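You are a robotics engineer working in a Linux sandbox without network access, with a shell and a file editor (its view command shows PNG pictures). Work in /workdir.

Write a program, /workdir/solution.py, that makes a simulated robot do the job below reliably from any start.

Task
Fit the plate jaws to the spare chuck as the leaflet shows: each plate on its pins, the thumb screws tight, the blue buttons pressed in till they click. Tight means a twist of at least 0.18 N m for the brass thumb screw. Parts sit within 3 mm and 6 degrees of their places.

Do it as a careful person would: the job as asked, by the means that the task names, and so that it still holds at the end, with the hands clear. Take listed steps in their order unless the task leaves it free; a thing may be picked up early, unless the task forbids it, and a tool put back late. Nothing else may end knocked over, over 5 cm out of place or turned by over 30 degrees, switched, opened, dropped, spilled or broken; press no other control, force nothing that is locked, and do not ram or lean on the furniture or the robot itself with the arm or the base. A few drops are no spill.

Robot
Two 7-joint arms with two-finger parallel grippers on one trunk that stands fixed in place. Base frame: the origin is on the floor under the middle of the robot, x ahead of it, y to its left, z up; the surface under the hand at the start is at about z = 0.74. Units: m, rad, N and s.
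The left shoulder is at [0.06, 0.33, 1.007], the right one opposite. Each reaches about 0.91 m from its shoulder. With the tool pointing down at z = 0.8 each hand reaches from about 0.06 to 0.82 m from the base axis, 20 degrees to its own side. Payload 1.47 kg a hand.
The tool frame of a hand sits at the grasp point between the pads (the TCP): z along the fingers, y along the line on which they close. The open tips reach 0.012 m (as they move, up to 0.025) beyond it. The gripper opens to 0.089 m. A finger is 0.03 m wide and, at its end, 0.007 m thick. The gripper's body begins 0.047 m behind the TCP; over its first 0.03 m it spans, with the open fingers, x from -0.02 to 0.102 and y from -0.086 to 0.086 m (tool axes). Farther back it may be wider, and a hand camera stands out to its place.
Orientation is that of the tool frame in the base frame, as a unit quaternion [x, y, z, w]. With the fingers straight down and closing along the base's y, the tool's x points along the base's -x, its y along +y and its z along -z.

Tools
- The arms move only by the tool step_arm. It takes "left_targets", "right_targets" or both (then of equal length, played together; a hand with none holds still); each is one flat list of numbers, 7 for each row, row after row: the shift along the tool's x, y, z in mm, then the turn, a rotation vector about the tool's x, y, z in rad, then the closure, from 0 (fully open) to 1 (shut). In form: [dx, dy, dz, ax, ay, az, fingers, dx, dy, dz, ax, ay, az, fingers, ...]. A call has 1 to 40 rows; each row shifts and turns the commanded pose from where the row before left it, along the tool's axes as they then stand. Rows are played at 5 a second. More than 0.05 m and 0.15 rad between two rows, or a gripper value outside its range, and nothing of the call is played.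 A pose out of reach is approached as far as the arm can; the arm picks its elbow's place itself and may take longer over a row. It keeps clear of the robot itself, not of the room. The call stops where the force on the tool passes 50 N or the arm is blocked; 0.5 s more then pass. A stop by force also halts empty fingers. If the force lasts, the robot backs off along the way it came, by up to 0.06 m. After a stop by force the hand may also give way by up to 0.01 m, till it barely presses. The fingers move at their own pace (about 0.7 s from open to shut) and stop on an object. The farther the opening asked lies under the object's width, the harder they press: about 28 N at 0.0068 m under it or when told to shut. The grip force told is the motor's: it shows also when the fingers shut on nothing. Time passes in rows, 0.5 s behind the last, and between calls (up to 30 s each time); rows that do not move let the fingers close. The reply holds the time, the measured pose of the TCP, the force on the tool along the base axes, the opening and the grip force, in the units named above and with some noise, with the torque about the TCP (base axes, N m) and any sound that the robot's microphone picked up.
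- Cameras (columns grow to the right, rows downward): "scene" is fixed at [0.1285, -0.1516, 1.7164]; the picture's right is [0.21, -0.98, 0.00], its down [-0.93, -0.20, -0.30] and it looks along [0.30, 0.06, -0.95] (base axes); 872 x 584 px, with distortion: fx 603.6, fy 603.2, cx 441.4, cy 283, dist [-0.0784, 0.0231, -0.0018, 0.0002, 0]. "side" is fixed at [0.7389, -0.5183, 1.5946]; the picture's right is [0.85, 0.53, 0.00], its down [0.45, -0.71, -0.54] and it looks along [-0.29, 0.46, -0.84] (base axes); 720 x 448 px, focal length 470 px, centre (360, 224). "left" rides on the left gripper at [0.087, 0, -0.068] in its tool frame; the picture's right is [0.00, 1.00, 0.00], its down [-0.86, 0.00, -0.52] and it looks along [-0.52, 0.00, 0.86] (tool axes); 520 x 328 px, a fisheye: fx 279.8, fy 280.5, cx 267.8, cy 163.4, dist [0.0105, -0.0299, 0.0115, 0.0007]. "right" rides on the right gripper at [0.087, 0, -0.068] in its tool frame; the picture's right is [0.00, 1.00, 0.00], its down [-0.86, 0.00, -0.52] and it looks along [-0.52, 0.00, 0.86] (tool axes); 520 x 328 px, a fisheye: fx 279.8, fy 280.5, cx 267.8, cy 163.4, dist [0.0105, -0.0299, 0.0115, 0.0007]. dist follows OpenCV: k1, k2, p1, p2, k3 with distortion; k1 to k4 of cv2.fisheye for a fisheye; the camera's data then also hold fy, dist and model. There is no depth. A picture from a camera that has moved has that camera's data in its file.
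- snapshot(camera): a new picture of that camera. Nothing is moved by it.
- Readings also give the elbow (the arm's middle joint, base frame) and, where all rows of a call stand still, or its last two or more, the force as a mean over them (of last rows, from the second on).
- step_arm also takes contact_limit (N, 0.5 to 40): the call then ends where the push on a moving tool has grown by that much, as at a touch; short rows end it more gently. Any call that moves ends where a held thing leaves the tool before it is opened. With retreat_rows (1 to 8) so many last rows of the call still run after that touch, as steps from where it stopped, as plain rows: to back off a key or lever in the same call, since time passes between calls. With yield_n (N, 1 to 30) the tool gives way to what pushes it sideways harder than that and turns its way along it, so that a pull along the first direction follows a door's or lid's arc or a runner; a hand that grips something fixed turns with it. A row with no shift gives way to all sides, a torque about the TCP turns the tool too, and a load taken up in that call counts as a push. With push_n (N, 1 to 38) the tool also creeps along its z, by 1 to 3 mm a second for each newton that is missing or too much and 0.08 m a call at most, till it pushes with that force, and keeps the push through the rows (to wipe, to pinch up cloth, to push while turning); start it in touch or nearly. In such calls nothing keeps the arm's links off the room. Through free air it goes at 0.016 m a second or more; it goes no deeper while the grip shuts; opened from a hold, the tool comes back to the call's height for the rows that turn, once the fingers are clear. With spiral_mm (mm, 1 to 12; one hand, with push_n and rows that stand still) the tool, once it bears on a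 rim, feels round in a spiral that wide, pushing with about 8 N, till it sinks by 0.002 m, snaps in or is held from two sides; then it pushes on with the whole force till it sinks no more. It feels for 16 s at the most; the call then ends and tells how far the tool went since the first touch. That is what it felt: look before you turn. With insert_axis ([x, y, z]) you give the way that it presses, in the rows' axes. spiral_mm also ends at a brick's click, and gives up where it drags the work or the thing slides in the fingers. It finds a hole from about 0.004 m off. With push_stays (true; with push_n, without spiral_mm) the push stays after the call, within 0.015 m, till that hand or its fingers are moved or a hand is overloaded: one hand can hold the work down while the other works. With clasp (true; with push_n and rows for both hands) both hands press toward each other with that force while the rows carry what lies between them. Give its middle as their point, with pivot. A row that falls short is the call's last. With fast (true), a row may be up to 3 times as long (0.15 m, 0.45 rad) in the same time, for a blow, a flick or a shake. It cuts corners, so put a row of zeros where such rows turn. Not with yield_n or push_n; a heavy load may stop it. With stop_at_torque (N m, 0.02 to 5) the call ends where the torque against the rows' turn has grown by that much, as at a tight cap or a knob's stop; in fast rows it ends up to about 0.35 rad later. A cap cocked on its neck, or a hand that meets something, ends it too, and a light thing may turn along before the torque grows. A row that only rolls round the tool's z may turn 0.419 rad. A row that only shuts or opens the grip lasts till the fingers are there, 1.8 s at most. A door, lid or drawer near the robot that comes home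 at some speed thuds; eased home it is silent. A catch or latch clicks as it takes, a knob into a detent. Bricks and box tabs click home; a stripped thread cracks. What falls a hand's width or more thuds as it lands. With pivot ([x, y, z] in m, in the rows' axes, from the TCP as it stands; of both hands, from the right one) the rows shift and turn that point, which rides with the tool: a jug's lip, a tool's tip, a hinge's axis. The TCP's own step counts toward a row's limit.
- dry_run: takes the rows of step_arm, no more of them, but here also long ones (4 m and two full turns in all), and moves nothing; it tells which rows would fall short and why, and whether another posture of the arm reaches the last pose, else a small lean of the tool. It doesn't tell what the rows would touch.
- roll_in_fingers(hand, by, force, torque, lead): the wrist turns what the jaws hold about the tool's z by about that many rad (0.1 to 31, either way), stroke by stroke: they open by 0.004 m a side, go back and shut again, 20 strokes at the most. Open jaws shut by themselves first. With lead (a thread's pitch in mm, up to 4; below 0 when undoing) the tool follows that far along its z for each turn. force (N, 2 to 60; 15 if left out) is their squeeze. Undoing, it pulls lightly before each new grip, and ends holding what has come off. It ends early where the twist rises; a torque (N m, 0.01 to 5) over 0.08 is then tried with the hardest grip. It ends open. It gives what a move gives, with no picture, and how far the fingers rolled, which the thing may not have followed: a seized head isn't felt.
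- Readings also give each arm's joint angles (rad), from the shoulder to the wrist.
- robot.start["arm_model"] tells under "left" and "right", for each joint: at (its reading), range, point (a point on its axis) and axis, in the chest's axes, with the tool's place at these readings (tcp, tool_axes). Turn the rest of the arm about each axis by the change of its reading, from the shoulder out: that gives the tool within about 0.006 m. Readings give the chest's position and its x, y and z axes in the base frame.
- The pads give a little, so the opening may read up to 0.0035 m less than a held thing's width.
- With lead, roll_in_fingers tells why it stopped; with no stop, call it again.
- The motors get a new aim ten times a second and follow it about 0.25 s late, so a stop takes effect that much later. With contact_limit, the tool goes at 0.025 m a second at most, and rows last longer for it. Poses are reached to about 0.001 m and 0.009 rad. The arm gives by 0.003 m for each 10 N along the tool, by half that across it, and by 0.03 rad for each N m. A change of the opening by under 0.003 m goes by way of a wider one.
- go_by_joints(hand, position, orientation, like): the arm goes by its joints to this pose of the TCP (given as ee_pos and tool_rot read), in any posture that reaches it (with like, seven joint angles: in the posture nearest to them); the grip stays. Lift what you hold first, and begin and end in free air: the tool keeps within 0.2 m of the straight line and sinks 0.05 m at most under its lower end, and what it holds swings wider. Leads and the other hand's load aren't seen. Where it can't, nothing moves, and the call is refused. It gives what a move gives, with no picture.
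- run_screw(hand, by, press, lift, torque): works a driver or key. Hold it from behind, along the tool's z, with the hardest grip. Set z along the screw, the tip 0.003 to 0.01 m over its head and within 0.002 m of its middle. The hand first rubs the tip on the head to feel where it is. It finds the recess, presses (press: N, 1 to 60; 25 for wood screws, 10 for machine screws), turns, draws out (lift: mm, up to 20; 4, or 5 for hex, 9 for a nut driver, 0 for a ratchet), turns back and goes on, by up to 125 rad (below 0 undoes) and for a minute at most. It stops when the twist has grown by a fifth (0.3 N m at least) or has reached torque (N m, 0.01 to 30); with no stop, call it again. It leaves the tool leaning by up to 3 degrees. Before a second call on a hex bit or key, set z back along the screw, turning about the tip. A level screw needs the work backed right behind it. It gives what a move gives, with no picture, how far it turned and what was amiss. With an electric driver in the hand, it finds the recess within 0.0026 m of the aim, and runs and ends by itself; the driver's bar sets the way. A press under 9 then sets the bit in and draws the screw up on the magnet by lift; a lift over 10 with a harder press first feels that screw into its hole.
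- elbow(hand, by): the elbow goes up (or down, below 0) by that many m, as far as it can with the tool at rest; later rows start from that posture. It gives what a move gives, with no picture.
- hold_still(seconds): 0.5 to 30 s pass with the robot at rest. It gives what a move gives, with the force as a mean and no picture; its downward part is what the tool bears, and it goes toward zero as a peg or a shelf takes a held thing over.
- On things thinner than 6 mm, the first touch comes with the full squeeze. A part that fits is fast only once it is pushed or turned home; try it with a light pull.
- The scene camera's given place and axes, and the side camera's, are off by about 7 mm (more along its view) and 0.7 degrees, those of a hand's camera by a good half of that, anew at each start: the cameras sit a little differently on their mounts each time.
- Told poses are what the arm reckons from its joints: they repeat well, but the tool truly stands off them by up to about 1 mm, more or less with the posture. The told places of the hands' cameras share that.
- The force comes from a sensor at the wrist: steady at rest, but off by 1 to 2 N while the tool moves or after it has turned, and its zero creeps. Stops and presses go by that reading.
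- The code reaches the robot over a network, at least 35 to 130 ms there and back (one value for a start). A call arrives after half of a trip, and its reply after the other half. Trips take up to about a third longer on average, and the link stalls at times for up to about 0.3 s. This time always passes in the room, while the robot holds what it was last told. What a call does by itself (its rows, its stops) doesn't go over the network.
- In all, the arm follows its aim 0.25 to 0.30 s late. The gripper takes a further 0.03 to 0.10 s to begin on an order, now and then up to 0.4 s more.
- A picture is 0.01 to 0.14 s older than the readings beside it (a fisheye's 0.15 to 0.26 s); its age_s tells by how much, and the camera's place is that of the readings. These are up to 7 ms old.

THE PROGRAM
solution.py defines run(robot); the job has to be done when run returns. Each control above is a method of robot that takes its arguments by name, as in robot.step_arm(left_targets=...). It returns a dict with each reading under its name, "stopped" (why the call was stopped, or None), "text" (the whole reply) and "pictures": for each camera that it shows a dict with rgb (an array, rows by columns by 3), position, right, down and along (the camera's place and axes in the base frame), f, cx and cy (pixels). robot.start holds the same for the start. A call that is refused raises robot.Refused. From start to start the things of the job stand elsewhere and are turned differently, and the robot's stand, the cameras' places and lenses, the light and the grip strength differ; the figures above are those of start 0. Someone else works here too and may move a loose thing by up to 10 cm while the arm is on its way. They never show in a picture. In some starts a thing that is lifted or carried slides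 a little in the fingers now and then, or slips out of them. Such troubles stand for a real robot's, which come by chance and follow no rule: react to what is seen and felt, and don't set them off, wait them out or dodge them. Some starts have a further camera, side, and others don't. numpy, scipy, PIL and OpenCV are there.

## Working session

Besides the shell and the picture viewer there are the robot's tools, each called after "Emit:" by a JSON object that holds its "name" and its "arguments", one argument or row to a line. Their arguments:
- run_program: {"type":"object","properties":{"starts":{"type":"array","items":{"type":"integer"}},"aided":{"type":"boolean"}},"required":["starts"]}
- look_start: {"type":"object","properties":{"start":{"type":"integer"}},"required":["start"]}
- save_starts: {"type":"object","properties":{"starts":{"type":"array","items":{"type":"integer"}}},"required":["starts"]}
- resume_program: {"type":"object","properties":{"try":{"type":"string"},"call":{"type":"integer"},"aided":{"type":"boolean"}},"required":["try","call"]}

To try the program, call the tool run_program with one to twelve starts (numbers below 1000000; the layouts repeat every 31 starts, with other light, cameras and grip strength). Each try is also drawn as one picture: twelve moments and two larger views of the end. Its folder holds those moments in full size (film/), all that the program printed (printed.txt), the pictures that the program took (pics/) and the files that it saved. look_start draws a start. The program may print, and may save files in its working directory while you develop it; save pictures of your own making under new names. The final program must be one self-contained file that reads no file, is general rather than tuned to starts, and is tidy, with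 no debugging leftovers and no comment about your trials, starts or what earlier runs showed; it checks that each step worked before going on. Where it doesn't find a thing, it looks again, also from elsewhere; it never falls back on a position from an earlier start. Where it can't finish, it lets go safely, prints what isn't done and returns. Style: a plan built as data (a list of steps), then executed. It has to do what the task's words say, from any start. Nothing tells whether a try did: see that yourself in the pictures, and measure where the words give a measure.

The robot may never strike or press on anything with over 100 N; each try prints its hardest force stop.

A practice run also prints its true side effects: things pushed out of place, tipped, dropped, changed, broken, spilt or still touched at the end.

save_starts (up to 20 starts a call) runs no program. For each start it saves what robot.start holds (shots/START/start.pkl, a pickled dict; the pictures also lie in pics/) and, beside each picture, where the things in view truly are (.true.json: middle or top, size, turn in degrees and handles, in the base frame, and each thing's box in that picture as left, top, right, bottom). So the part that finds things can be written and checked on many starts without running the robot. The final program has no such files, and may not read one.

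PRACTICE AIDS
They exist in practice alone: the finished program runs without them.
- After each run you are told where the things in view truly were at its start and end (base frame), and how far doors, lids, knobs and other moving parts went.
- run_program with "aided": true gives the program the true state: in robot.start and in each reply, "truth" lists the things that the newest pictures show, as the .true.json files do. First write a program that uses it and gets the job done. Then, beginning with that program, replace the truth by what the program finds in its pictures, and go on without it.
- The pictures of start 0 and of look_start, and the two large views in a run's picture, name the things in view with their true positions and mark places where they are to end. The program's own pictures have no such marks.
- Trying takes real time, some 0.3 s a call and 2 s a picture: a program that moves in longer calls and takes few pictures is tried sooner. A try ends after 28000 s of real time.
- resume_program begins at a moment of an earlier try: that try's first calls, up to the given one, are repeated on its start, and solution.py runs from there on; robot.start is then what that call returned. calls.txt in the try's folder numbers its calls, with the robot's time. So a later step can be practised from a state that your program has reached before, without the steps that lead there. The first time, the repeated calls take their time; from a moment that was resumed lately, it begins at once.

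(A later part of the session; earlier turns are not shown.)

```bash
cd /workdir; cat src/j_plan.py src/a_head.py src/c_arm.py
```

```text
# ---------------------------------------------------------------- the plan

@dataclass
class Step:
    """A step is done once its action has run through; if it has a test, for as long as that holds.

    The job goes on without a step that is not needed, once its tries are used up.
    """
    name: str
    action: Callable
    test: Callable = None
    tries: int = 8
    needed: bool = True
    ran: bool = False

    def is_open(self):
        return not (self.test() if self.test else self.ran) and (self.needed or self.tries > 0)


def make_plan(fitter):
    """The leaflet's steps in its order, after the looking and the laying ready."""
    def plate_step(jaw):
        return Step(f"set a plate on the pins of the {jaw} jaw", partial(fitter.fit_jaw_plate, jaw),
                    lambda: jaw in fitter.seated)

    def part_step(name, action, socket, depth, tries=8):
        return Step(f"{name} the {socket.jaw} plate", partial(action, socket),
                    lambda: fitter.depths.get(socket, 0) >= depth, tries)

    def button_steps(count, socket):
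        name = f"button {socket.index - 2}"
        return (part_step(f"set {name} into", fitter.set_in, socket, BUTTON_IN),
                Step(f"press {name} of the {socket.jaw} plate till it clicks", fitter.press_home,
                     lambda: fitter.clicks() >= count, tries=4))

    screws = [Socket(jaw, 0) for jaw in JAWS]
    buttons = [Socket(jaw, index) for jaw in ("far", "right", "left", "near") for index in (3, 4)]
    return [
        Step("find the board", fitter.find_the_board, tries=1),
        Step("find the plates, screws and buttons", fitter.survey, tries=3),
        Step("stand awkward screws and buttons in the racks", fitter.make_ready, tries=10, needed=False),
        *(plate_step(jaw) for jaw in JAWS),
        *(part_step("set a thumb screw into", fitter.set_in, socket, SET_IN) for socket in screws),
        *(part_step("run down the thumb screw of", fitter.run_down, socket, RUN_DOWN, tries=4) for socket in screws),
        *(part_step("tighten the thumb screw of", fitter.tighten, socket, SCREWED_HOME, tries=3) for socket in screws),
        *(step for count, socket in enumerate(buttons, 1) for step in button_steps(count, socket)),
        Step("look the work over", fitter.check_all, tries=4),
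        Step("take the hands clear", fitter.withdraw, tries=2),
    ]


def attempt(name, action, robot):
    """Run an action and tell whether it worked; a fit that cannot be worked out is a trouble like any other."""
    try:
        action()
        return True
    except (Trouble, robot.Refused, LookupError, ValueError, cv2.error) as trouble:
        print(f"{name}: {trouble}")
        return False


def run(robot):
    fitter = Fitter(robot)
    plan = make_plan(fitter)
    while (open_steps := [step for step in plan if step.is_open()]) and open_steps[0].tries:
        step = open_steps[0]
        step.tries -= 1
        step.ran = attempt(step.name, step.action, robot)
        if step.ran:
            print("Done:", step.name)
        else:
            attempt("look again", fitter.recover, robot)
    if open_steps:
        attempt("let go", fitter.let_go, robot)
        attempt("take the hands clear", fitter.withdraw, robot)
        print("Not done:", *(step.name for step in open_steps), sep="\n  ")
"""Fit the plate jaws to the spare chuck: four plates, four thumb screws, eight buttons.

Lengths are in metres and angles in radians. Places are given in the board frame: its origin
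is on the table where the chuck first stands, x points to the leaflet, y to the plates' side, z up.
"""
from collections.abc import Callable
from contextlib import suppress
from dataclasses import dataclass, replace
from functools import cache, partial
from itertools import product, repeat

import cv2
import numpy as np
from scipy.ndimage import map_coordinates
from scipy.optimize import least_squares
from scipy.spatial import cKDTree
from scipy.spatial.transform import Rotation

MM = 0.001
DEG = np.pi / 180
UP = np.array([0.0, 0.0, 1.0])


class Trouble(Exception):
    """A step did not work out; it may be tried again."""


# ---------------------------------------------------------------- poses

def turn(vector):
    """Rotation matrix of a rotation vector."""
    return cv2.Rodrigues(np.asarray(vector, float))[0]


def turn_vector(R):
    return Rotation.from_matrix(R).as_rotvec()


def pose(p=(0, 0, 0), R=np.eye(3)):
    T = np.eye(4)
    T[:3, :3], T[:3, 3] = R, p
    return T


def inverse(T):
    return pose(-T[:3, :3].T @ T[:3, 3], T[:3, :3].T)


def apply(T, points):
    return np.asarray(points) @ T[:3, :3].T + T[:3, 3]


def shifted(T, by):
    T = T.copy()
    T[..., :3, 3] += by
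    return T


def unit(v):
    return v / (np.linalg.norm(v, axis=-1, keepdims=True) + 1e-12)


def wrap(angle):
    return (angle + np.pi) % (2 * np.pi) - np.pi


def angle_between(a, b):
    return float(np.arccos(np.clip(np.dot(a, b), -1, 1)))


def ramp(value, zero, one):
    return np.clip((value - zero) / (one - zero), 0, 1)


def circle(count):
    angles = np.linspace(0, 2 * np.pi, count, endpoint=False)
    return np.c_[np.cos(angles), np.sin(angles)]


def across(axis):
    """Two unit vectors square to an axis and to each other."""
    first = unit(np.cross(axis, np.eye(3)[np.abs(axis).argmin(axis=-1)]))
    return np.stack([first, np.cross(axis, first)], axis=-2)


def hand_turn(yaw, tilt=0.0):
    """Fingers down with the camera towards yaw; a tilt above zero raises the camera."""
    c, s = np.cos(tilt), np.sin(tilt)
    return turn(yaw * UP) @ np.array([[c, 0, s], [0, -1, 0], [s, 0, -c]])


def hand_yaw(R):
    return np.arctan2(R[..., 0, 1], -R[..., 1, 1])


def upright(T):
    return pose(T[:3, 3], hand_turn(hand_yaw(T)))


def is_steep(T):
    return -T[2, 2] < np.cos(35 * DEG)


# ---------------------------------------------------------------- the kit's dimensions

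TABLE_HEIGHT = 0.74
BOARD_TOP = 12 * MM
JAW_TOP = 71.8 * MM
JAW_RADIUS = 54 * MM
PIN_HEIGHT = 7 * MM
PLATE_THICKNESS = 10 * MM
PLATE_WIDTH = 55 * MM
PLATE_TOP = JAW_TOP + PLATE_THICKNESS

# Holes as x, y, z, radius.
BUTTON_RACK = np.array([[x, y, 24.6, 3.65] for x, y in product((-99.6, -47.6, 4.4), (-239.1, -187.1, -135.1))
                        if (x, y) != (4.4, -239.1)]) * MM
SCREW_RACK = np.array([[x, y, 33.9, 3.65] for x, y in product((60.4, 118.4), (-220, -150))]) * MM
JAW_HOLES = np.array([[JAW_RADIUS * c, JAW_RADIUS * s, JAW_TOP, 3.25 * MM]
                      for c, s in ((1, 0), (0, 1), (-1, 0), (0, -1))])
RACK_HOLES = np.vstack([BUTTON_RACK, SCREW_RACK])
KIT_HOLES = np.vstack([RACK_HOLES, JAW_HOLES])
JAWS = {"right": -90 * DEG, "left": 90 * DEG, "far": 0.0, "near": 180 * DEG}

# A plate's frame: origin on its top face at the screw hole, x towards its round edge.
PLATE_HOLES = np.array([[0, 0, 0, 3.08], [0, -13, 0, 2.88], [0, 13, 0, 2.88],
                        [21, -36, 0, 3.08], [21, 36, 0, 3.08]]) * MM
PLATE_MIDDLE = 13.5 * MM
PLATE_GROOVES = (71.5 * MM, 90.5 * MM)
PLATE_OUTLINE = np.array([*([95 * np.cos(a) - 54, 95 * np.sin(a), 0] for a in np.linspace(-43.6, 43.6, 19) * DEG),
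                          *np.linspace([14.8, 65.5, 0], [-14, 38, 0], 5, endpoint=False)[1:],
                          *np.linspace([-14, 38, 0], [-14, -38, 0], 10, endpoint=False),
                          *np.linspace([-14, -38, 0], [14.8, -65.5, 0], 5, endpoint=False)]) * MM
PLATE_BODY = np.vstack([PLATE_OUTLINE, PLATE_OUTLINE - PLATE_THICKNESS * UP])
# The poses in which a plate can lie on a pair of wooden rests; the first are the easiest to take it from.
PLATE_RESTS = np.array([pose(np.array([x, y, 30]) * MM, turn((yaw + askew) * DEG * UP)) @ pose([-PLATE_MIDDLE, 0, 0])
                        for askew, x, y, yaw in product((0, 35, -35), (86, -62), (238, 145), (-90, 90))])

# The board, its lip, its racks and its rests as x from, x to, y from, y to, top.
BLOCKS = np.array([[-138.5, 169, -280, 280, 12], [161, 169, -280, 280, 34],
                   [-123, 27.5, -262.5, -112, 24.6], [39.5, 141, -245.5, -125, 33.9],
                   *([x - 5, x + 5, y - 20.5, y + 20.5, 20] for x, y in product((-92, -32, 56, 116), (145, 238)))]) * MM
JAW_OUTLINE = np.array([[x, y, 0] for x, y in product((-54, 12), (-19, 19))]) * MM
CHUCK_RADIUS, CHUCK_TOP = 52 * MM, 62 * MM
TABLE_EDGE = -183 * MM
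LEAFLET_HEIGHT, LEAFLET_WIDTH, LEAFLET_LEAN = 265 * MM, 425 * MM, 0.58


@dataclass(frozen=True)
class Kind:
    """A screw or a button: its head comes first, then the thinner sections down to its tip.

    A section is (from, to, radius at from, radius at to), along the axis from the head's middle.
    Its knurls and rounded corners make the head look smaller than it is; looks is that section.
    """
    name: str
    count: int
    sections: tuple
    looks: tuple

    @property
    def radius(self):
        return self.sections[0][2]

    @property
    def shoulder(self):
        return self.sections[-1][0]

    @property
    def tip(self):
        return self.sections[-1][1]


def in_mm(*lengths):
    return tuple(length * MM for length in lengths)


SCREW = Kind("thumb screw", 4, (in_mm(-6, 6, 13, 13), in_mm(6, 11, 6.5, 6.5), in_mm(11, 28, 2.75, 2.75)),
             in_mm(-5.8, 5.8, 12.5, 12.5))
BUTTON = Kind("button", 8, (in_mm(-9, 9, 10, 8.75), in_mm(9, 17, 2.7, 2.7)), in_mm(-8.7, 8.6, 10, 8.65))


@dataclass(eq=False)
class Part:
    """A screw or button: the middle of its head, and its axis from there to its tip."""
    kind: Kind
    centre: np.ndarray
    axis: np.ndarray

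    def at(self, along):
        return self.centre + along * self.axis

    def moved(self, T):
        return Part(self.kind, apply(T, self.centre), T[:3, :3] @ self.axis)

    def slices(self, count=3):
        """Rings of points on the surface: for each section, so many rings."""
        ring = circle(16) @ across(self.axis)
        return np.array([[self.at(t) + r * ring for t, r in zip(np.linspace(t0, t1, count), np.linspace(r0, r1, count))]
                         for t0, t1, r0, r1 in self.kind.sections])

    @property
    def lean(self):
        return angle_between(self.axis, -UP)

    def is_like(self, other, within=3 * MM):
        return np.linalg.norm(other.centre - self.centre) < within and angle_between(other.axis, self.axis) < 14 * DEG


@dataclass(frozen=True)
class Socket:
    """A hole of the plate on a jaw: the first takes a screw, the last two take buttons."""
    jaw: str
    index: int

    @property
    def kind(self):
        return BUTTON if self.index else SCREW


def seat_of(chuck, jaw):
    """Pose of a plate that sits on this jaw."""
    R = turn(JAWS[jaw] * UP)
    return chuck @ pose(R @ [JAW_RADIUS, 0, PLATE_TOP], R)


def holes_of(T, holes=PLATE_HOLES):
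    return np.c_[apply(T, holes[:, :3]), holes[:, 3]]


def standing(kind, hole, depth):
    """A part that stands with its tip this deep in a hole."""
    return Part(kind, hole[:3] + (kind.tip - depth) * UP, -UP)


# ---------------------------------------------------------------- the hand's dimensions

FULL_GAP = 88.8 * MM
PAD_HALF_WIDTH = 15 * MM
# A finger's outline: distance behind its tip, half its width, its thickness out from the pad's face.
FINGER = np.array([[0, 15.4, 7], [8, 15.4, 7], [14, 16, 13], [34, 16, 13],
                   [42, 20, 20], [57, 20, 35], [80, 20, 50]]) * MM


def tip_reach(gap):
    """How far the finger tips reach beyond the TCP at this opening."""
    return np.sqrt((55 * MM) ** 2 - (gap / 2 - 8.9 * MM) ** 2) - 30.4 * MM


def finger_rings(gap):
    """The corners of the cross sections of the finger on the tool's +y side."""
    return np.array([[[x, gap / 2 + y, tip_reach(gap) - back] for x, y in ((-w, 0), (w, 0), (w, out), (-w, out))]
                     for back, w, out in FINGER])


# ---------------------------------------------------------------- the arms

SHOULDER_BERTH, FOREARM_RADIUS = 0.21, 0.085


class Chain:
    """The kinematics of one arm, in the base frame."""

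    def __init__(self, start, side):
        model, chest = start["arm_model"][side], np.array(start["chest position"])
        self.at = np.array(model["at"])
        self.points, self.axes = np.array(model["point"]) + chest, unit(np.array(model["axis"]))
        self.tool = pose(model["tcp"] + chest, Rotation.from_matrix(np.transpose(model["tool_axes"])).as_matrix())
        self.sense = self.axes[0, 2]

    def forward(self, q):
        T, points, axes = np.eye(4), [], []
        for point, axis, angle in zip(self.points, self.axes, q - self.at):
            points.append(apply(T, point))
            axes.append(T[:3, :3] @ axis)
            R = turn(axis * angle)
            T = T @ pose(point - R @ point, R)
        return T @ self.tool, np.array(points), np.array(axes)

    def bearing(self, p):
        return np.arctan2(p[1] - self.points[0, 1], p[0] - self.points[0, 0])

    def posture(self, T):
        """Joint angles for this pose with the elbow up, or None if they come near a limit."""
        bearing = self.bearing(T[:3, 3])
        q = np.array([self.sense * bearing, 0.2, 0, 1.9, 0, 1.1, self.sense * wrap(bearing - hand_yaw(T[:3, :3]))])
        free = [0, 1, 3, 4, 5, 6]
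        for _ in range(18):
            now, points, axes = self.forward(q)
            miss = np.r_[T[:3, 3] - now[:3, 3], 0.3 * cv2.Rodrigues(T[:3, :3] @ now[:3, :3].T)[0][:, 0]]
            if np.linalg.norm(miss) < 0.5 * MM:
                easy = 0.65 < q[3] < 2.95 and abs(q[4]) < 1.7 and 0.25 < q[5] < 2.6 and abs(q[6]) < 2.7
                return q if easy and abs(q[1]) < 1.8 else None
            J = np.vstack([np.cross(axes, now[:3, 3] - points).T, 0.3 * axes.T])[:, free]
            step = np.linalg.solve(J.T @ J + 1e-4 * np.eye(6), J.T @ miss)
            q[free] += step * min(1, 0.4 / np.abs(step).max())
        return None


class Arm:
    """One arm with its hand and camera; takes and gives poses in the board frame."""

    def __init__(self, robot, side):
        self.robot, self.side = robot, side
        self.chain = Chain(robot.start, side)
        self.board = pose([0.5, 0, TABLE_HEIGHT])
        self.closure = 0.0
        self.reply = robot.start
        self.aim = self.measured()
        picture = robot.start["pictures"][side]
        self.told_mount = inverse(self.chain.tool) @ pose(picture["position"], camera_axes(picture))
        self.mount = self.told_mount
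        self.wood = np.zeros(2)
        self.postures, self.failed = {}, []
        # How many buttons this hand has been heard to click in, less those that popped out again.
        self.clicks = 0

    def reading(self, name):
        return np.array(self.reply[f"{self.side}_{name}"])

    def measured(self):
        return pose(self.reading("ee_pos"), Rotation.from_quat(self.reading("tool_rot")).as_matrix())

    @property
    def pose(self):
        return inverse(self.board) @ self.measured()

    @property
    def gap(self):
        return float(self.reading("finger_gap"))

    def heard(self, sound):
        return str(self.reply.get("heard", "")).count(sound)

    def bearing(self, p):
        """The direction from the shoulder to a place."""
        return self.chain.bearing(apply(self.board, p)) - np.arctan2(self.board[1, 0], self.board[0, 0])

    def posture(self, T):
        """The joint angles for about this pose, or None."""
        T = self.board @ T
        key = tuple(np.round(T[:3] / [0.04, 0.04, 0.04, 20 * MM]).ravel())
        if key not in self.postures:
            self.postures[key] = self.chain.posture(T)
        return self.postures[key]

    def reaches(self, T):
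        return self.posture(T) is not None

    def eased(self, T, nearest=-1.0):
        """The pose through which the hand comes to this one: not steep, not stretched, and with x at least nearest."""
        out = (T[:3, 3] - apply(inverse(self.board), self.chain.points[0])) * [1, 1, 0]
        eased = shifted(upright(T) if is_steep(T) else T, -unit(out) * max(np.linalg.norm(out) - 0.62, 0))
        eased[0, 3] = max(eased[0, 3], nearest)
        return eased if self.reaches(eased) else T

    def can_work_at(self, T, terrain):
        """Whether the hand can come down to this pose, with the wrist and the forearm clear of the terrain."""
        twist = wrap(hand_yaw(T) - self.bearing(T[:3, 3]))
        if abs(twist) > 2.7 or not (self.reaches(T) and self.reaches(shifted(T, 70 * MM * UP))):
            return False
        q = self.posture(T)
        forearm = np.linspace(*self.chain.forward(q)[1][3:5], 6)
        # With its roll near a quarter turn the forearm sags, as the arm chooses its elbow's place.
        sagged = apply(inverse(self.board), forearm) - np.interp(abs(q[4]), (0.5, 1.5), in_mm(10, 50)) * UP
        ball = unit(np.vstack([-UP, np.c_[circle(8), -np.ones(8)], np.c_[circle(8), np.zeros(8)]])) * FOREARM_RADIUS
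        return (np.linalg.norm(forearm - self.chain.points[0] * [1, -1, 1], axis=1).min() > SHOULDER_BERTH
                and terrain.room(sagged[:, None] + ball).min() > 5 * MM)

    def distrust(self, poses):
        """For each pose, how many poses like it have failed."""
        return sum((np.linalg.norm(poses[..., :3, 3] - T[:3, 3], axis=-1) < 25 * MM)
                   & (np.sum(poses[..., :3, :3] * T[:3, :3], axis=(-1, -2)) > 1 + 2 * np.cos(18 * DEG))
                   for T in self.failed)

    def take(self, reply, kept=False):
        """Note a reply. Unless the aim is known to be kept, the tool's pose is the new aim."""
        self.reply = reply
        self.clicks += self.heard("snap") - self.heard("pop")
        if reply["stopped"] or not kept:
            self.aim = self.measured()
        return reply

    def play(self, steps=(), rest=1, **options):
        """Send one row for each step: a base frame pose for the tool, or a closure for the fingers."""
        steps = list(steps) + [None] * rest
        for first in range(0, len(steps), 40):
            aim, closure, rows = self.aim, self.closure, []
            for step in steps[first:first + 40]:
                last, aim = aim, step if np.ndim(step) else aim
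                closure = step if np.isscalar(step) else closure
                change = inverse(last) @ aim
                rows += [*change[:3, 3] / MM, *turn_vector(change[:3, :3]), closure]
            reply = self.robot.step_arm(**{f"{self.side}_targets": [float(x) for x in rows]}, **options)
            self.aim, self.closure = aim, closure
            if self.take(reply, kept="push_n" not in options)["stopped"]:
                break
        return self.reply

    def way(self, start, goal, stride):
        """Poses along a straight line; the hand turns the way round that its last joint allows."""
        ends = []
        for T in (start, goal):
            bearing, yaw = self.chain.bearing(T[:3, 3]), hand_yaw(T[:3, :3])
            ends.append((bearing - wrap(bearing - yaw), turn(-yaw * UP) @ T[:3, :3]))
        (yaw0, lean0), (yaw1, lean1) = ends
        lean, shift = turn_vector(lean0.T @ lean1), goal[:3, 3] - start[:3, 3]
        count = max(np.linalg.norm(shift) / stride, np.hypot(yaw1 - yaw0, np.linalg.norm(lean)) / 0.13, 1)
        return [pose(start[:3, 3] + s * shift, turn((yaw0 + s * (yaw1 - yaw0)) * UP) @ lean0 @ turn(s * lean))
                for s in np.linspace(0, 1, int(np.ceil(count - 0.02)) + 1)[1:]]

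    def aims(self, goals, stride):
        aims = [self.aim]
        for goal in goals:
            if not np.allclose(aims[-1], self.board @ goal):
                aims += self.way(aims[-1], self.board @ goal, stride)
        return aims[1:]

    def move(self, *goals, stride=40 * MM, **options):
        return self.play(self.aims(goals, stride), **options)

    def glide(self, goals, stride):
        """Move through free air; gives whether the tool arrived. What it misses its aim by corrects the later moves."""
        if self.move(*goals, stride=stride)["stopped"]:
            raise Trouble(f"the {self.side} arm was {self.reply['stopped']}")
        off = inverse(self.aim) @ self.measured()
        miss = max(np.linalg.norm(off[:3, 3]) / MM, np.linalg.norm(turn_vector(off[:3, :3])) / (0.6 * DEG))
        share = 1.0 if miss > 1.4 else 0.5
        self.aim = self.aim @ pose(share * off[:3, 3], turn(share * turn_vector(off[:3, :3])))
        return miss < 5

    def fly(self, *goals, stride=40 * MM):
        if not (self.glide(goals, stride) or self.glide(goals[-1:], stride)):
            self.failed.append(goals[-1])
            raise Trouble(f"the {self.side} arm falls short of a pose")

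    def feel(self, goal, force, stride=5 * MM):
        """Move slowly until the tool is there or meets this force; gives how far it still is from there."""
        sinking = goal[2, 3] < self.pose[2, 3]
        if "left the tool" in (self.move(goal, stride=stride, contact_limit=force)["stopped"] or ""):
            raise Trouble("the thing has slipped out of the fingers")
        if sinking and "leant" in self.reply["text"]:
            self.failed.append(goal)
            raise Trouble(f"the {self.side} forearm touches something")
        return np.linalg.norm(self.pose[:3, 3] - goal[:3, 3])

    def swing(self, goal):
        """Go to a pose in free air by the joints, which also puts the elbow back up."""
        T = self.board @ goal
        q = self.chain.posture(T)
        if q is None:
            raise Trouble(f"the {self.side} arm cannot reach a pose")
        self.take(self.robot.go_by_joints(hand=self.side, position=T[:3, 3].tolist(), like=q.tolist(),
                                          orientation=Rotation.from_matrix(T[:3, :3]).as_quat().tolist()))

    @property
    def stray(self):
        """How far the upper arm has turned away from the posture with the elbow up."""
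        return abs(self.reading("joint angles")[2])

    def raise_elbow(self):
        if self.stray > 0.35:
            with suppress(self.robot.Refused):
                self.take(self.robot.elbow(hand=self.side, by=0.15))

    def set_gap(self, gap, now=True):
        self.closure = closure_for(gap)
        if now:
            self.play()

    def view_of(self, picture):
        axes = camera_axes(picture) @ self.told_mount[:3, :3].T
        tool = inverse(self.board) @ pose(self.reading("ee_pos"), axes)
        view = View(picture, tool @ self.mount, tool)
        view.gap, view.wood = self.gap, self.wood
        return view

    def look(self):
        return self.view_of(self.robot.snapshot(camera=self.side)["pictures"][self.side])

    def looking_at(self, target, yaw, tilt, distance):
        """Tool pose that puts the target in the middle of the picture."""
        R = hand_turn(yaw, tilt)
        return pose(target - R @ apply(self.told_mount, [0, 0, distance]), R)

    def calibrate(self, views):
        """Fit the camera's seat on the hand and the board's pose to the holes in several views."""
        for view in views:
            score, found = find_pattern(view, KIT_HOLES, turned=2, moved=40 * MM)
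            if score >= 5:
                view.camera = inverse(found) @ view.camera
        for within, least in ((7 * MM, 2), (4 * MM, 2), (3 * MM, 3), (1.5 * MM, 3)):
            matches = [view.match(KIT_HOLES, within) for view in views]
            if sum(len(kept) >= 4 for kept, _ in matches) < least:
                raise Trouble(f"the {self.side} camera shows too few holes")

            def tools(x):
                return [shifted(inverse(nudge(x[6:12])) @ view.tool, own * MM)
                        for view, own in zip(views, x[12:].reshape(-1, 3))]

            def misses(x):
                mount = self.mount @ nudge(x[:6])
                return np.concatenate([(view.project(KIT_HOLES[kept, :3], tool @ mount) - pixels).ravel()
                                       for view, tool, (kept, pixels) in zip(views, tools(x), matches)]
                                      + [x[:6] * 0.01, x[9:11] * 0.2, x[12:] * 0.4,
                                         [0.5 * (x[8] + (self.board[2, 3] - TABLE_HEIGHT) / MM)]])

            x = least_squares(misses, np.zeros(12 + 3 * len(views)), loss="soft_l1", f_scale=0.3).x
            self.mount, self.board = self.mount @ nudge(x[:6]), self.board @ nudge(x[6:12])
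            for view, tool in zip(views, tools(x)):
                view.tool, view.camera = inverse(nudge(x[6:12])) @ view.tool, tool @ self.mount
        self.wood = np.median(np.hstack([wood_hues(view) for view in views]), axis=1) + self.wood
        for view in views:
            view.tool, view.wood = view.camera @ inverse(self.mount), self.wood


def closure_for(gap):
    return float(np.clip(1 - gap / FULL_GAP, 0, 1))


def camera_axes(picture):
    return Rotation.from_matrix(np.transpose([picture["right"], picture["down"], picture["along"]])).as_matrix()
```

```bash
cd /workdir; ls runs/047_start1012 runs/047_start1012/film | head -40; cat src/g_grips.py
```

```text
runs/047_start1012:
calls.txt
film
film.png
pics
printed.txt
solution.py

runs/047_start1012/film:
00_0s.png
01_42s.png
02_84s.png
03_132s.png
04_192s.png
05_287s.png
06_358s.png
07_495s.png
08_692s.png
09_902s.png
10_1006s.png
11_1172s.png
# ---------------------------------------------------------------- choosing how to hold a part

BENDS = np.arange(-170, 181, 10) * DEG
OFFSETS = np.array([[x, 0, -depth] for x, depth in
                    product(range(-16, 17, 2), (-9.5, -7.7, -5.5, -3.5, -1.5, 0.5, 2, 3.5, 5.5))]) * MM
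STEEPEST = 70 * DEG
FINGER_PLAY = 9 * MM


def skin(rings, step):
    """Points on the sides of a body, given the corners of its cross sections."""
    def between(a, b):
        return np.linspace(a, b, int(np.linalg.norm(b - a, axis=-1).max() / step) + 2)

    return np.vstack([between(ring[k - 1], ring[k]) for pair in zip(rings, rings[1:])
                      for ring in between(*pair) for k in range(len(ring))])


def box_rings(*sections):
    """Cross sections along the tool's z, each given as z, x from, x to and half its width in mm."""
    return np.array([[[x0, -y, z], [x1, -y, z], [x1, y, z], [x0, y, z]] for z, x0, x1, y in sections]) * MM


HAND_BODY = np.vstack([skin(rings, 9 * MM) for rings in (
    box_rings((-43, 0, 0, 54), (-43, -24, 24, 54), (-75, -28, 28, 54), (-100, -39, 39, 48), (-215, -46, 46, 46)),
    box_rings((-80, -35, -35, 20), (-80, -60, -35, 20), (-122, -60, -35, 20)),
    box_rings((-62, 90, 94, 30), (-73, 25, 100, 30), (-86, 25, 106, 30), (-125, 25, 80, 30)))])


@cache
def hand_points(narrow, wide):
    """A few points on the finger tips, and points on the whole hand, as the fingers move between two openings."""
    rings = finger_rings(narrow)
    rings[:, 2:] = finger_rings(wide)[:, 2:]
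    face = rings[0].copy()
    face[2:] = rings[0, 1::-1]
    tips, fingers = skin([face, rings[0]], 4 * MM), np.vstack([skin(rings[:4], 4 * MM), skin(rings[3:], 7 * MM)])
    tips, fingers = (np.unique(np.vstack([points, points * [1, -1, 1]]).round(6), axis=0) for points in (tips, fingers))
    return tips[::3], np.vstack([tips, fingers, HAND_BODY])


def way_out(poses):
    """The steepest way out from round a part: square to the line on which the fingers close."""
    closing = poses[..., :3, 1]
    return unit(UP - closing * closing[..., 2:])


def room_score(margins):
    return np.where(margins > 0, np.interp(margins, Terrain.MARGINS, (-6, -3, -1.5, -0.5, 0)), -np.inf)


@dataclass(eq=False)
class Holds:
    """Ways to pinch a part, in the tool's frame: its axis by bend; its centre and a score by bend and offset."""
    width: float
    axes: np.ndarray
    centres: np.ndarray
    firmness: np.ndarray

    @classmethod
    def pinching(cls, kind, width, axes, along, contacts, doubt=0):
        """The holds at a place along the axis; contacts are the points round it that the pads could touch."""
        reach = tip_reach(width)
        middles = OFFSETS + reach * UP
        touched = middles[:, None] + contacts[:, None]
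        inside = np.minimum(PAD_HALF_WIDTH - np.abs(touched[..., 0]), reach - touched[..., 2])
        surfaces = np.array([Part(kind, -along * axis, axis).slices().reshape(-1, 3) for axis in axes])
        too_wide = np.where(np.abs(surfaces[..., 1]) > width / 2 + 0.5 * MM, surfaces[..., 2], np.inf).min(axis=1)
        usable = (inside.max(axis=-1) > 2.5 * MM) & (too_wide[:, None] + OFFSETS[:, 2] > MM)
        firmness = np.where(usable, 8 * np.sqrt(ramp(inside, 0, 4 * MM).mean(axis=-1)) - 8 - doubt, -np.inf)
        return cls(width, axes, middles - along * axes[:, None], firmness)

    def turns(self, part):
        """The turns of the hand, by bend and by roll about the part's axis."""
        def frames(sides, axes):
            sides, axes = np.broadcast_arrays(sides, axes)
            return np.stack([np.cross(sides, axes), sides, axes], axis=-1)

        level = unit(np.cross(UP, part.axis) + [0, 1e-6, 0])
        rolled = frames(circle(24) @ [level, np.cross(part.axis, level)], part.axis)
        return rolled @ np.swapaxes(frames(unit(np.cross(self.axes, [1e-6, 1, 0])), self.axes), 1, 2)[:, None]


@cache
def holds_for(kind):
    """A part is held across its head; in tight places also askew, across its shank or by the faces of its head."""
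    (t0, t1, radius, _), (s0, s1, thin, _) = kind.sections[0], kind.sections[-1]
    bent, line = np.c_[np.sin(BENDS), 0 * BENDS, np.cos(BENDS)], np.linspace(-0.45, 0.45, 9)[:, None]
    ring = np.insert(circle(12), 1, 0, axis=1) * 0.85 * radius
    head = Holds.pinching(kind, 2 * radius, bent, 0, bent[:, None] * line * (t1 - t0))
    return (head,
            *(replace(head, axes=unit(bent + [0, askew, 0]), firmness=head.firmness - 1) for askew in (-0.17, 0.17)),
            Holds.pinching(kind, 2 * thin, bent, (s0 + s1) / 2, bent[:, None] * line * (s1 - s0), 2),
            Holds.pinching(kind, t1 - t0, np.array([[0, 1.0, 0], [0, -1.0, 0]]), 0, np.array([ring, ring]), 1))


class Grips:
    """The poses of one hand round a part, scored by bend, offset and roll.

    The costly checks are made only for those that would be chosen.
    """

    def __init__(self, arm, terrain, part, holds):
        self.arm, self.terrain, self.part, self.holds, self.turns = arm, terrain, part, holds, holds.turns(part)
        tips, self.body = hand_points(holds.width, holds.width + FINGER_PLAY)
        tilts, rolls = np.arccos(np.clip(-self.turns[..., 2, 2], -1, 1)), np.abs(self.turns[..., 2, 1])
        twists = wrap(hand_yaw(self.turns) - arm.bearing(part.centre))
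        self.ease = -(tilts / (60 * DEG)) ** 2 - (tilts / (55 * DEG)) ** 6 - 3 * rolls - 0.02 * twists ** 2
        fair = (tilts < STEEPEST) & (rolls < 0.75) & (self.turns[..., 2, 0] > -0.66)
        fair = fair[:, None] & np.isfinite(holds.firmness)[..., None]
        self.scores, self.checked = np.full(fair.shape, -np.inf, np.float32), set()
        some = np.nonzero(fair)
        poses = self.poses(*some)
        self.score(*some, poses, terrain.clearance(poses, tips))

    def poses(self, bend, offsets, roll):
        poses = np.tile(np.eye(4), (len(offsets), 1, 1))
        poses[:, :3, :3] = self.turns[bend, roll]
        poses[:, :3, 3] = self.part.centre - (poses[:, :3, :3] @ self.holds.centres[bend, offsets, :, None])[..., 0]
        return poses

    def score(self, bend, offsets, roll, poses, margins):
        self.scores[bend, offsets, roll] = self.ease[bend, roll] - 4 * self.arm.distrust(poses) + room_score(margins)

    def check(self, bend, offset):
        """Check the best roll for this hold; gives its pose if that had been done before."""
        roll = self.scores[bend, offset].argmax()
        if (bend, roll) in self.checked:
            return self.poses(bend, [offset], roll)[0]
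        self.checked.add((bend, roll))
        offsets = np.flatnonzero(np.isfinite(self.scores[bend, :, roll]))
        poses = self.poses(bend, offsets, roll)
        margins = self.terrain.clearance(poses, self.body)
        for back in in_mm(8, 20, 40) if abs(poses[0, 2, 1]) > 0.03 else ():
            margins = np.minimum(margins, self.terrain.clearance(shifted(poses, back * way_out(poses)), self.body))
        if margins.any() and not self.arm.can_work_at(poses[margins.argmax()], self.terrain):
            margins = 0 * margins
        self.score(bend, offsets, roll, poses, margins)
        return None


def best_hold(values, least, *ends):
    """The hold that scores best with its grips at each end: the score and the poses, or None under the least score."""
    while True:
        totals = values + sum(grips.scores.max(axis=2) for grips in ends)
        best = np.unravel_index(totals.argmax(), totals.shape)
        if totals[best] <= least:
            return None
        poses = [grips.check(*best) for grips in ends]
        if all(T is not None for T in poses):
            return totals[best], *poses


def set_down(kind, place, axis):
    """A part with this axis just over a flat place."""
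    return Part(kind, place + (MM - Part(kind, np.zeros(3), axis).slices()[..., 2].min()) * UP, axis)


@dataclass
class Move:
    risk: float
    arm: Arm
    part: Part
    grip: np.ndarray
    put: np.ndarray
    width: float
    target: Part
    rest: Part


class Router:
    """Finds the least risky way for a part to a hole. On the way it may be set down at stops, to be gripped anew."""
    LEAST, EASY, MOST = 3.0, 8.5, 70.0
    # At the racks' edges, where a steep hand has room: x, y and the direction of the part's tip.
    FLAT_PLACES = ((89, -232, 90), (-21, -249, 90), (-73, -249, 90), (-110, -161, 0), (-110, -213, 0), (89, -138, -90))

    def __init__(self, arms, terrain, goal):
        self.arms, self.terrain, self.goal, self.known = arms, terrain, goal, {}
        kind = goal.kind

        def crowding(place, reach):
            around = place[:2] + np.vstack([circle(32) * r for r in np.arange(0, reach, 3 * MM)])
            return np.mean(terrain.height(around) > place[2] + MM)

        holes = [hole for hole in (SCREW_RACK if kind is SCREW else RACK_HOLES) if not crowding(hole, 18 * MM)]
        holes.sort(key=lambda hole: crowding(hole, 70 * MM))
        stands, beds, tops = [standing(kind, hole, 0.6 * (kind.tip - kind.shoulder)) for hole in holes], [], []
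        for x, y, heading in self.FLAT_PLACES:
            place = np.array([x * MM, y * MM, (SCREW_RACK if x > 30 else BUTTON_RACK)[0, 2]])
            tip = turn(heading * DEG * UP)[:, 0]
            if not crowding(place + 8 * MM * tip, 24 * MM):
                bed, top = set_down(kind, place, tip), set_down(kind, place + 5 * MM * tip, UP)
                beds.append((bed, bed, set_down(kind, place - 3 * MM * tip, unit(tip + 0.47 * UP))))
                tops.append((top, top))
        # A stop is the pose in which the part comes to rest, then the poses in which it may be let go.
        self.stops = [(stand, stand) for stand in stands], beds, tops

    def remembered(self, make, *key):
            self.known[key] = make(*key)

    def move(self, part, target, most):
        """The best single move under this risk; the head's sides and the first arm are preferred."""
        best, bend = None, 21 * DEG if target is self.goal else np.pi
        for holds, arm in product(holds_for(part.kind)[:1 if target.lean < 45 * DEG else None], self.arms):
            values = np.where(holds.axes[:, 2:] >= np.cos(bend), holds.firmness, -np.inf) - self.LEAST
            ends = [self.remembered(Grips, arm, self.terrain, part, holds)] if values.max() > -most else []
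            if ends and best_hold(values, -most, *ends):
                found = best_hold(values, -most, *ends, self.remembered(Grips, arm, self.terrain, target, holds))
                if found:
                    best, most = Move(-found[0], arm, part, *found[1:], holds.width, target, target), -found[0] - 2.5
        return best

    def route(self, part, levels=3, direct=True):
        """The first move of the best way by so many levels of stops, with the risk of the whole way; or None."""
        best = self.move(part, self.goal, self.MOST) if direct else None
        for level, stops in enumerate(self.stops[:levels]):
            tried = 0
            for rest, *targets in stops:
                if tried == 2 or (best and best.risk < (2 * level + 2) * self.LEAST + 1):
                    break
                onward = self.remembered(self.route, rest, level, level == 0)
                for target in targets[:1 if part.lean < 120 * DEG else 2] if onward else ():
                    move = self.move(part, target, (best.risk - 1 if best else self.MOST) - onward.risk)
                    if move:
                        best = replace(move, risk=move.risk + onward.risk, rest=rest)
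                tried += bool(onward and best)
        return best


# ---------------------------------------------------------------- choosing how to hold a plate

def plate_grip(offset, tilt, side):
    """The tool's pose in a plate's frame: the fingers across it, with their lowest corners just over its underside."""
    reach = tip_reach(PLATE_WIDTH) * np.cos(tilt) + PAD_HALF_WIDTH * np.sin(tilt)
    return pose([PLATE_MIDDLE, offset, reach + 2 * MM - PLATE_THICKNESS], hand_turn(side * 90 * DEG, tilt))


PLATE_OPENING = PLATE_WIDTH + FINGER_PLAY
PLATE_GRIPS = np.array([plate_grip(offset, tilt * DEG, side)
                        for tilt, offset, side in product((0, 20, 40), in_mm(0, 10, -10, 20, -20), (1, -1))])
# The plain grips are good for setting a plate on its pins; the others only get it out of tight places.
PLAIN_GRIPS = PLATE_GRIPS[:6]


def awkwardness(grips):
    return np.abs(grips[..., 1, 3]) / (7 * MM) + 5 * grips[..., 2, 0]


def plate_load(grip):
    return apply(inverse(grip), PLATE_BODY)


def middle_of(plate):
    return apply(plate, [PLATE_MIDDLE, 0, 0])


def free_rest(arm, plate, grip, terrain):
    """A rest, other than where the plate lies, on which this hand has room to lay it; or None."""
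    body = np.vstack([plate_load(grip), hand_points(PLATE_WIDTH, PLATE_OPENING)[1]])
    roomy = PLATE_RESTS[terrain.clearance(shifted(PLATE_RESTS @ grip, 4 * MM * UP), body) > 2 * MM]
    return next((rest for rest in roomy if np.linalg.norm(middle_of(rest) - middle_of(plate)) > 30 * MM
                 and arm.can_work_at(rest @ grip, terrain)), None)


def slides(plate, arms, terrain, floor):
    """Level shifts of a plate that run into nothing, the best first; each with whether a grip fits after it."""
    middle = middle_of(plate)
    flat = pose([*middle[:2], BOARD_TOP + PLATE_THICKNESS], turn(np.arctan2(plate[1, 0], plate[0, 0]) * UP))
    grips = flat @ pose([-PLATE_MIDDLE, 0, 2 * MM]) @ PLATE_GRIPS
    unease = 0.3 * awkwardness(PLATE_GRIPS) + 20 * np.array([not any(arm.reaches(T) for arm in arms) for T in grips])
    hands = np.array([apply(T, hand_points(PLATE_WIDTH, PLATE_OPENING)[1][::2]) for T in grips])
    rim = apply(plate, PLATE_OUTLINE - (PLATE_THICKNESS - 2.5 * MM) * UP)
    rim += 2 * MM * unit(middle - rim) * [1, 1, 0]
    rim, found = rim[rim[:, 2] > floor.height(rim)], []
    for heading in np.c_[circle(24), np.zeros(24)]:
        for length in range(4, 101, 4):
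            shift = heading * length * MM
            if np.any(rim[:, 2] < floor.height(rim + shift)) or floor.height(middle + shift - [20 * MM, 0, 0]) < 5 * MM:
                break
            if length % 8 == 4 and length > 4:
                rooms = terrain.room(hands + shift)
                costs = np.sqrt(np.sum(rooms < 5 * MM, axis=1)) + 10 * np.any(rooms < 2 * MM, axis=1) + unease
                found.append((costs.min() + length / 80, shift, costs.min() < 10))
    return [slide[1:] for slide in sorted(found, key=lambda slide: slide[0])]
```

```bash
cd /workdir; cat src/h_bench.py; cat dev/t70.py
```

```text
# ---------------------------------------------------------------- the bench

PARKING = {"right": pose([-0.03, -0.39, 0.27], hand_turn(0)), "left": pose([-0.1, 0.45, 0.29], hand_turn(0))}
NO_LOAD = np.zeros((0, 3))

# Sights as x and y of what is looked at, the hand's yaw and tilt, and the camera's distance; in mm and degrees.
SURVEYS = {"right": ((20, -230, 90, 25, 270), (-70, -200, 90, 10, 230), (110, -200, 90, 10, 230),
                     (20, -20, 90, 25, 280), (90, -110, 0, 20, 270), (-60, -110, 0, 20, 270),
                     (100, -10, -90, 10, 260), (-70, -10, -90, 10, 260), (20, -220, -90, 25, 270)),
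           "left": ((10, 200, -90, 25, 280), (0, -40, -90, 20, 250), (0, 0, 0, 15, 280),
                    (0, -70, 90, 0, 260), (0, -30, 90, 10, 210), (10, 160, 90, 20, 280))}
OUTSKIRTS = {"right": ((-70, -360, 90, 20, 280), (150, -340, 90, 20, 280), (170, -180, 0, 35, 290),
                       (-150, -150, 0, 15, 260), (150, -340, -90, 20, 280), (-70, -360, -90, 20, 280)),
             "left": ((-80, 130, 90, 10, 260), (130, 130, 90, 10, 260), (170, 30, 0, 35, 290),
                      (-150, 60, 0, 15, 260), (130, 290, -90, 15, 280), (-80, 290, -90, 15, 280))}
# From where the right hand looks for the board, round the place where it would lie in front of the robot.
LOOKOUTS = ((-0.05, -0.3), (-0.05, -0.15), (-0.17, -0.3), (0.05, -0.3), (-0.05, -0.4), (-0.05, 0.0))


class Bench:
    """What is known of the things on the table, and the looking and travelling over it."""

    def __init__(self, robot):
        self.robot = robot
        self.arms = self.right, self.left = Arm(robot, "right"), Arm(robot, "left")
        self.working = self.right
        self.ground, self.chuck, self.calibrated = bare_board(), np.eye(4), False
        # The loose things, and how many plates, screws and buttons the last search did not find.
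        self.parts, self.plates, self.unfound = [], [], np.zeros(3)
        # The jaws that bear a plate, and how deep a part is in each socket that has one.
        self.seated, self.depths = set(), {}

    # ---- what is known

    def seat(self, jaw):
        return seat_of(self.chuck, jaw)

    def fitted(self, socket, depth=None):
        return standing(socket.kind, holes_of(self.seat(socket.jaw))[socket.index], depth or self.depths[socket])

    def chuck_holes(self):
        """The open holes on top of the chuck, be they in a bare jaw or in its plate."""
        holes = [holes_of(self.seat(jaw))[index] for jaw in JAWS if jaw in self.seated
                 for index in range(len(PLATE_HOLES)) if Socket(jaw, index) not in self.depths]
        holes += [[*self.seat(jaw)[:2, 3], *JAW_HOLES[0, 2:]] for jaw in JAWS if jaw not in self.seated]
        return np.array(holes)

    def terrain(self, without=(), seated=()):
        """The terrain, as if these things were gone and these jaws had plates; unscrewed plates get a wide berth."""
        terrain = Terrain(self.ground.heights)
        terrain.holes = np.vstack([RACK_HOLES, self.chuck_holes()])
        terrain.add_chuck(self.chuck)
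        for jaw in self.seated.union(seated):
            terrain.add_plate(self.seat(jaw), 0 if Socket(jaw, 0) in self.depths else 4 * MM)
        for thing in self.plates + self.parts + [self.fitted(socket) for socket in self.depths]:
            if not any(thing is other for other in without):
                (terrain.add_part if isinstance(thing, Part) else terrain.add_plate)(thing)
        return terrain

    def resize_cloths(self, change):
        """The things beside the board are soft and their edges are known only roughly: erode or dilate them by 2 mm."""
        board = bare_board().heights
        self.ground = Terrain(change(self.ground.heights * (self.ground.heights > board), np.ones((5, 5), np.uint8)))
        self.ground.lift(board)

    def forget(self, thing):
        self.parts = [part for part in self.parts if part is not thing]
        self.plates = [plate for plate in self.plates if plate is not thing]

    def loose(self, kind):
        return [part for part in self.parts if part.kind is kind]

    def missing(self):
        """How many plates, screws and buttons are not accounted for."""
        return np.maximum([len(JAWS) - len(self.plates) - len(self.seated),
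                           *(kind.count - sum(thing.kind is kind for thing in (*self.parts, *self.depths))
                             for kind in (SCREW, BUTTON))], 0)

    # ---- travelling

    def hands(self):
        return self.arms if self.working is self.right else self.arms[::-1]

    def travel(self, arm, goal, load=NO_LOAD):
        """Bring a hand to a pose, with the other one out of its way."""
        if arm is not self.working:
            self.travel(self.working, PARKING[self.working.side])
            self.working = arm
        if arm.stray > 0.6 and not len(load):
            self.straighten(arm)
        self.go_over(arm, goal, load)
        if arm.stray > 1.0 and not len(load):
            self.straighten(arm)
            self.go_over(arm, goal)

    def go_over(self, arm, goal, load=NO_LOAD, down=True):
        """Go up, over and down, as low as the hand and its load clear everything; a load stays over the table."""
        terrain, start, nearest = self.terrain(), arm.pose, TABLE_EDGE + 80 * MM if len(load) else -1.0
        terrain.lift(50 * MM)
        gaps = sorted(round(gap, 3) for gap in (arm.gap, arm.gap if len(load) else (1 - arm.closure) * FULL_GAP))
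        body = np.vstack([hand_points(*gaps)[1], load])
        for level in np.arange(min(start[2, 3], goal[2, 3]), 0.42, 12 * MM):
            first, last = (shifted(T, max(level - T[2, 3], 0) * UP) for T in (start, goal))
            corners = [first, arm.eased(first, nearest), arm.eased(last, nearest), last]
            poses = [T for a, b in zip(corners, corners[1:]) for T in arm.way(arm.board @ a, arm.board @ b, 9 * MM)]
            if terrain.clearance(shifted(inverse(arm.board) @ poses, -10 * MM * UP), body).min() > 5 * MM:
                break
        else:
            raise Trouble(f"the {arm.side} hand has no free way")
        stride = (30 if len(load) else 42) * MM
        if is_steep(last):
            # Leaning the hand over lets the elbow sink, so it is done in two halves with the elbow raised after each.
            leaning = inverse(arm.board) @ arm.way(arm.board @ corners[2], arm.board @ last, 9 * MM)
            for goals in ([*corners[:3], leaning[len(leaning) // 2]], [last]):
                arm.glide(goals, stride)
                arm.raise_elbow()
            corners = []
        arm.fly(*corners, goal if down else last, stride=stride)

    def straighten(self, arm):
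        """Turning the hand makes the elbow stray; swing it back up, high enough for the hand's swerve."""
        high = shifted(arm.pose, max(0.15 + 0.06 * arm.stray - arm.pose[2, 3], 0) * UP)
        if arm.reaches(arm.eased(high)):
            arm.move(high, arm.eased(high))
            with suppress(self.robot.Refused):
                arm.swing(arm.eased(high))

    # ---- looking

    def look_over(self, arm, sights):
        """Yield a view for each of these sights that the hand has room for."""
        terrain = self.terrain()
        arm.set_gap(FULL_GAP, now=False)
        for x, y, yaw, tilt, distance in sights:
            T = arm.looking_at(np.array([x, y, 25]) * MM, yaw * DEG, tilt * DEG, distance * MM)
            lowered = shifted(T, -15 * MM * UP)[None]
            if arm.reaches(T) and terrain.clearance(lowered, hand_points(FULL_GAP, FULL_GAP)[1])[0] > 5 * MM:
                self.travel(arm, T)
                yield arm.look()

    def find_the_board(self):
        """Find the board roughly, in the first picture or else from places over the table."""
        arm = self.right
        view = arm.view_of(self.robot.start["pictures"]["right"])
        for each in self.arms:
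            each.swing(PARKING[each.side])
        for lookout in (*LOOKOUTS, None):
            score, found = find_pattern(view, KIT_HOLES, turned=40, moved=0.5)
            if score >= 7:
                self.left.board = self.right.board = arm.board @ found
                return
            if lookout:
                arm.fly(pose([*lookout, 0.29], hand_turn(0, 25 * DEG)))
                view = arm.look()
        raise Trouble("the board is not to be seen")

    def survey(self):
        """Calibrate both hands' cameras on the kit's holes, and find all things."""
        views = []
        for arm in self.arms:
            arm.board = self.right.board
            own = list(self.look_over(arm, SURVEYS[arm.side]))
            arm.calibrate(own)
            views += own
        self.calibrated = True
        add_cloths(self.ground, views)
        add_leaflet(self.ground, views)
        self.take_stock(views)
        self.search(views=views)

    def take_stock(self, views):
        """Forget the loose things that these views show to be gone, and note those that they show anew."""
        taken = np.vstack([apply(self.chuck, JAW_HOLES[:, :3]) - 3 * MM * UP,
                           *(self.seat(jaw)[:3, 3] for jaw in self.seated)])
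        for plate in find_plates(views, self.ground):
            if np.linalg.norm(taken - plate[:3, 3], axis=1).min() > 10 * MM:
                if plate[2, 2] > np.cos(3 * DEG):
                    plate = pose(plate[:3, 3], turn(np.arctan2(plate[1, 0], plate[0, 0]) * UP))
                self.plates = [plate] + [old for old in self.plates if np.linalg.norm((old - plate)[:3, 3]) > 30 * MM]
        del self.plates[len(JAWS) - len(self.seated):]
        for part in self.parts:
            near = [view for view in views if np.linalg.norm(view.eye - part.centre) < 0.3]
            near = showing(near, part, self.terrain([part]))
            if len(near) > 1 and not any(borne_out(view, part, 4 * MM) for view in near):
                self.forget(part)
        ground = self.terrain(without=self.parts)
        places = places_over(ground, (TABLE_EDGE - 15 * MM, -0.48), (0.32, 0.42))
        places = places[self.ground.height(places) < 45 * MM]
        for kind in (SCREW, BUTTON):
            known = self.loose(kind) + [self.fitted(socket) for socket in self.depths if socket.kind is kind]
            self.parts[:0] = find_parts(views, kind, ground, places, known)

    def search(self, near=None, views=()):
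        """Look for missing things: first round a place, then all over the board, then farther out.

        A search round a place is for what has just gone missing, not for what the last search could not find either.
        """
        rounds = [(arm, sights[arm.side]) for sights in (SURVEYS, OUTSKIRTS)[bool(views):] for arm in self.arms]
        if near is not None:
            x, y = np.clip(near[:2] / MM, (-150, -340), (170, 280))
            rounds[:0] = [(self.working, [(x, y, yaw, 12, 240) for yaw in (90, 0, -90)]),
                          (self.working, [(x, y, yaw, 30, 290) for yaw in (-120, -45, 45, 120)])]
        views = list(views)
        for arm, sights in rounds:
            if np.all(self.missing() <= (0 if near is None else self.unfound)):
                break
            for view in self.look_over(arm, sights):
                register(view, np.vstack([RACK_HOLES, self.chuck_holes()]))
                views.append(view)
            if len(views) > 1:
                self.take_stock(views[-15:])
        self.unfound = self.missing()

    def confirm(self, arm, view, part):
        """A part as a hovering hand's view shows it. If it does not, the hand looks from other sides and comes back."""
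        hover, closure, seen = arm.pose, arm.closure, borne_out(view, part)
        self.forget(part)
        if seen is None:
            self.search(part.centre)
            seen = next((other for other in self.loose(part.kind) if part.is_like(other, 4 * MM)), None)
            if seen is None:
                raise Trouble(f"the {part.kind.name} does not show where it should be")
            arm.closure = closure
            self.travel(arm, hover)
            self.forget(seen)
        return seen

    def locate_chuck(self, view, afresh=False):
        """The chuck stands loose: follow it by its open holes; to find it afresh, also by the fitted parts."""
        holes, parts = self.chuck_holes(), [self.fitted(socket) for socket in self.depths if afresh]
        _, change = find_pattern(view, holes, *((180, 0.14) if afresh else (4, 8 * MM)), parts)
        if change is None:
            return
        kept, pixels = view.match(holes_of(change, holes), 3 * MM)
        marks = [(hole[:3], pixel, 1) for hole, pixel in zip(holes[kept], pixels)]
        marks += [(part.centre, view.project(seen.centre), 0.3)
                  for part in parts if (seen := borne_out(view, part.moved(change)))]
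        if len(marks) >= 3 + afresh:
            places, pixels, weights = map(np.array, zip(*marks))

            def misses(x):
                return ((view.project(apply(level_nudge(x) @ change, places)) - pixels) * weights[:, None]).ravel()

            fit = least_squares(misses, np.zeros(3), loss="soft_l1")
            if np.quantile(np.abs(fit.fun), 0.7) < 1.5:
                self.chuck = level_nudge(fit.x) @ change @ self.chuck

    def sits_well(self, view, jaw):
        """Whether a plate shows on a jaw's pins; until it is screwed down it may hang a little over the jaw's end."""
        register(view, self.chuck_holes())
        seen = fit_plate([view], self.seat(jaw))
        if seen is None:
            # Something may lie over its three middle holes.
            return len(view.match(holes_of(self.seat(jaw))[3:], 1.5 * MM)[0]) == 2
        off = inverse(self.seat(jaw)) @ seen
        angles = turn_vector(off[:3, :3]) / DEG
        return np.linalg.norm(off[:3, 3]) < 3.3 * MM and np.all(np.abs(angles - [0, 3.3, 0]) < (3, 6.5, 3))

    def inspect(self):
        """Look down on the chuck; a plate or part that no view shows in its place no longer counts as fitted."""
        jaws, sockets = {jaw for jaw in self.seated if Socket(jaw, 0) not in self.depths}, set(self.depths)
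        x, y = self.chuck[:2, 3] / MM
        for arm in self.hands():
            for view in self.look_over(arm, [(x, y, yaw, 20, 250) for yaw in (0, 70, -70)]):
                self.locate_chuck(view, afresh=True)
                jaws = {jaw for jaw in jaws if not self.sits_well(view, jaw)}
                sockets = {socket for socket in sockets if not borne_out(view, self.fitted(socket))}
                if not jaws and not sockets:
                    return True
        self.seated -= jaws
        self.depths = {socket: depth for socket, depth in self.depths.items() if socket not in sockets}
        return False


from fin import *
import time
run='047_start1018'
def state(last=False):
    if not os.path.exists('s1018.pkl'):
        f,views=bench(run,True)
        pickle.dump((f.right.board,f.right.mount,f.right.wood,f.left.board,f.left.mount,f.left.wood,f.ground.heights),open('s1018.pkl','wb'))
    f=Fitter(Fake(pickle.load(open('/workdir/shots/26/start.pkl','rb'))))
    f.right.board,f.right.mount,f.right.wood,f.left.board,f.left.mount,f.left.wood,h=pickle.load(open('s1018.pkl','rb'))
    f.ground=Terrain(h); f.calibrated=True; f.seated=set(JAWS); f.chuck=pose(R=turn(-3*DEG*UP))
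    f.depths={Socket(j,0):SCREWED_HOME for j in JAWS}
    f.depths.update({Socket(j,i):BUTTON_IN for j in ('far','right','left') for i in (3,4)})
    if last: f.depths[Socket('near',3)]=BUTTON_IN
    vs=[view(f,run,n,'right') for n in ((593,595,597) if last else (567,569,571))]
    f.locate_chuck(vs[1],True)
    for w in vs: register(w,np.vstack([RACK_HOLES,f.chuck_holes()]))
    f.take_stock(vs); f.parts=[p for p in f.parts if p.centre[2]>0.07]
    return f
if __name__=='__main__':
    for last in (False,True):
        f=state(last); print([pd(p) for p in f.parts]); goal=f.fitted(Socket('near',3+last),BUTTON_IN)
        try:
            m=f.choose(goal); print(round(m.risk,1),pd(m.target),m.arm.side,m.width)
        except Trouble as e: print(e)
```

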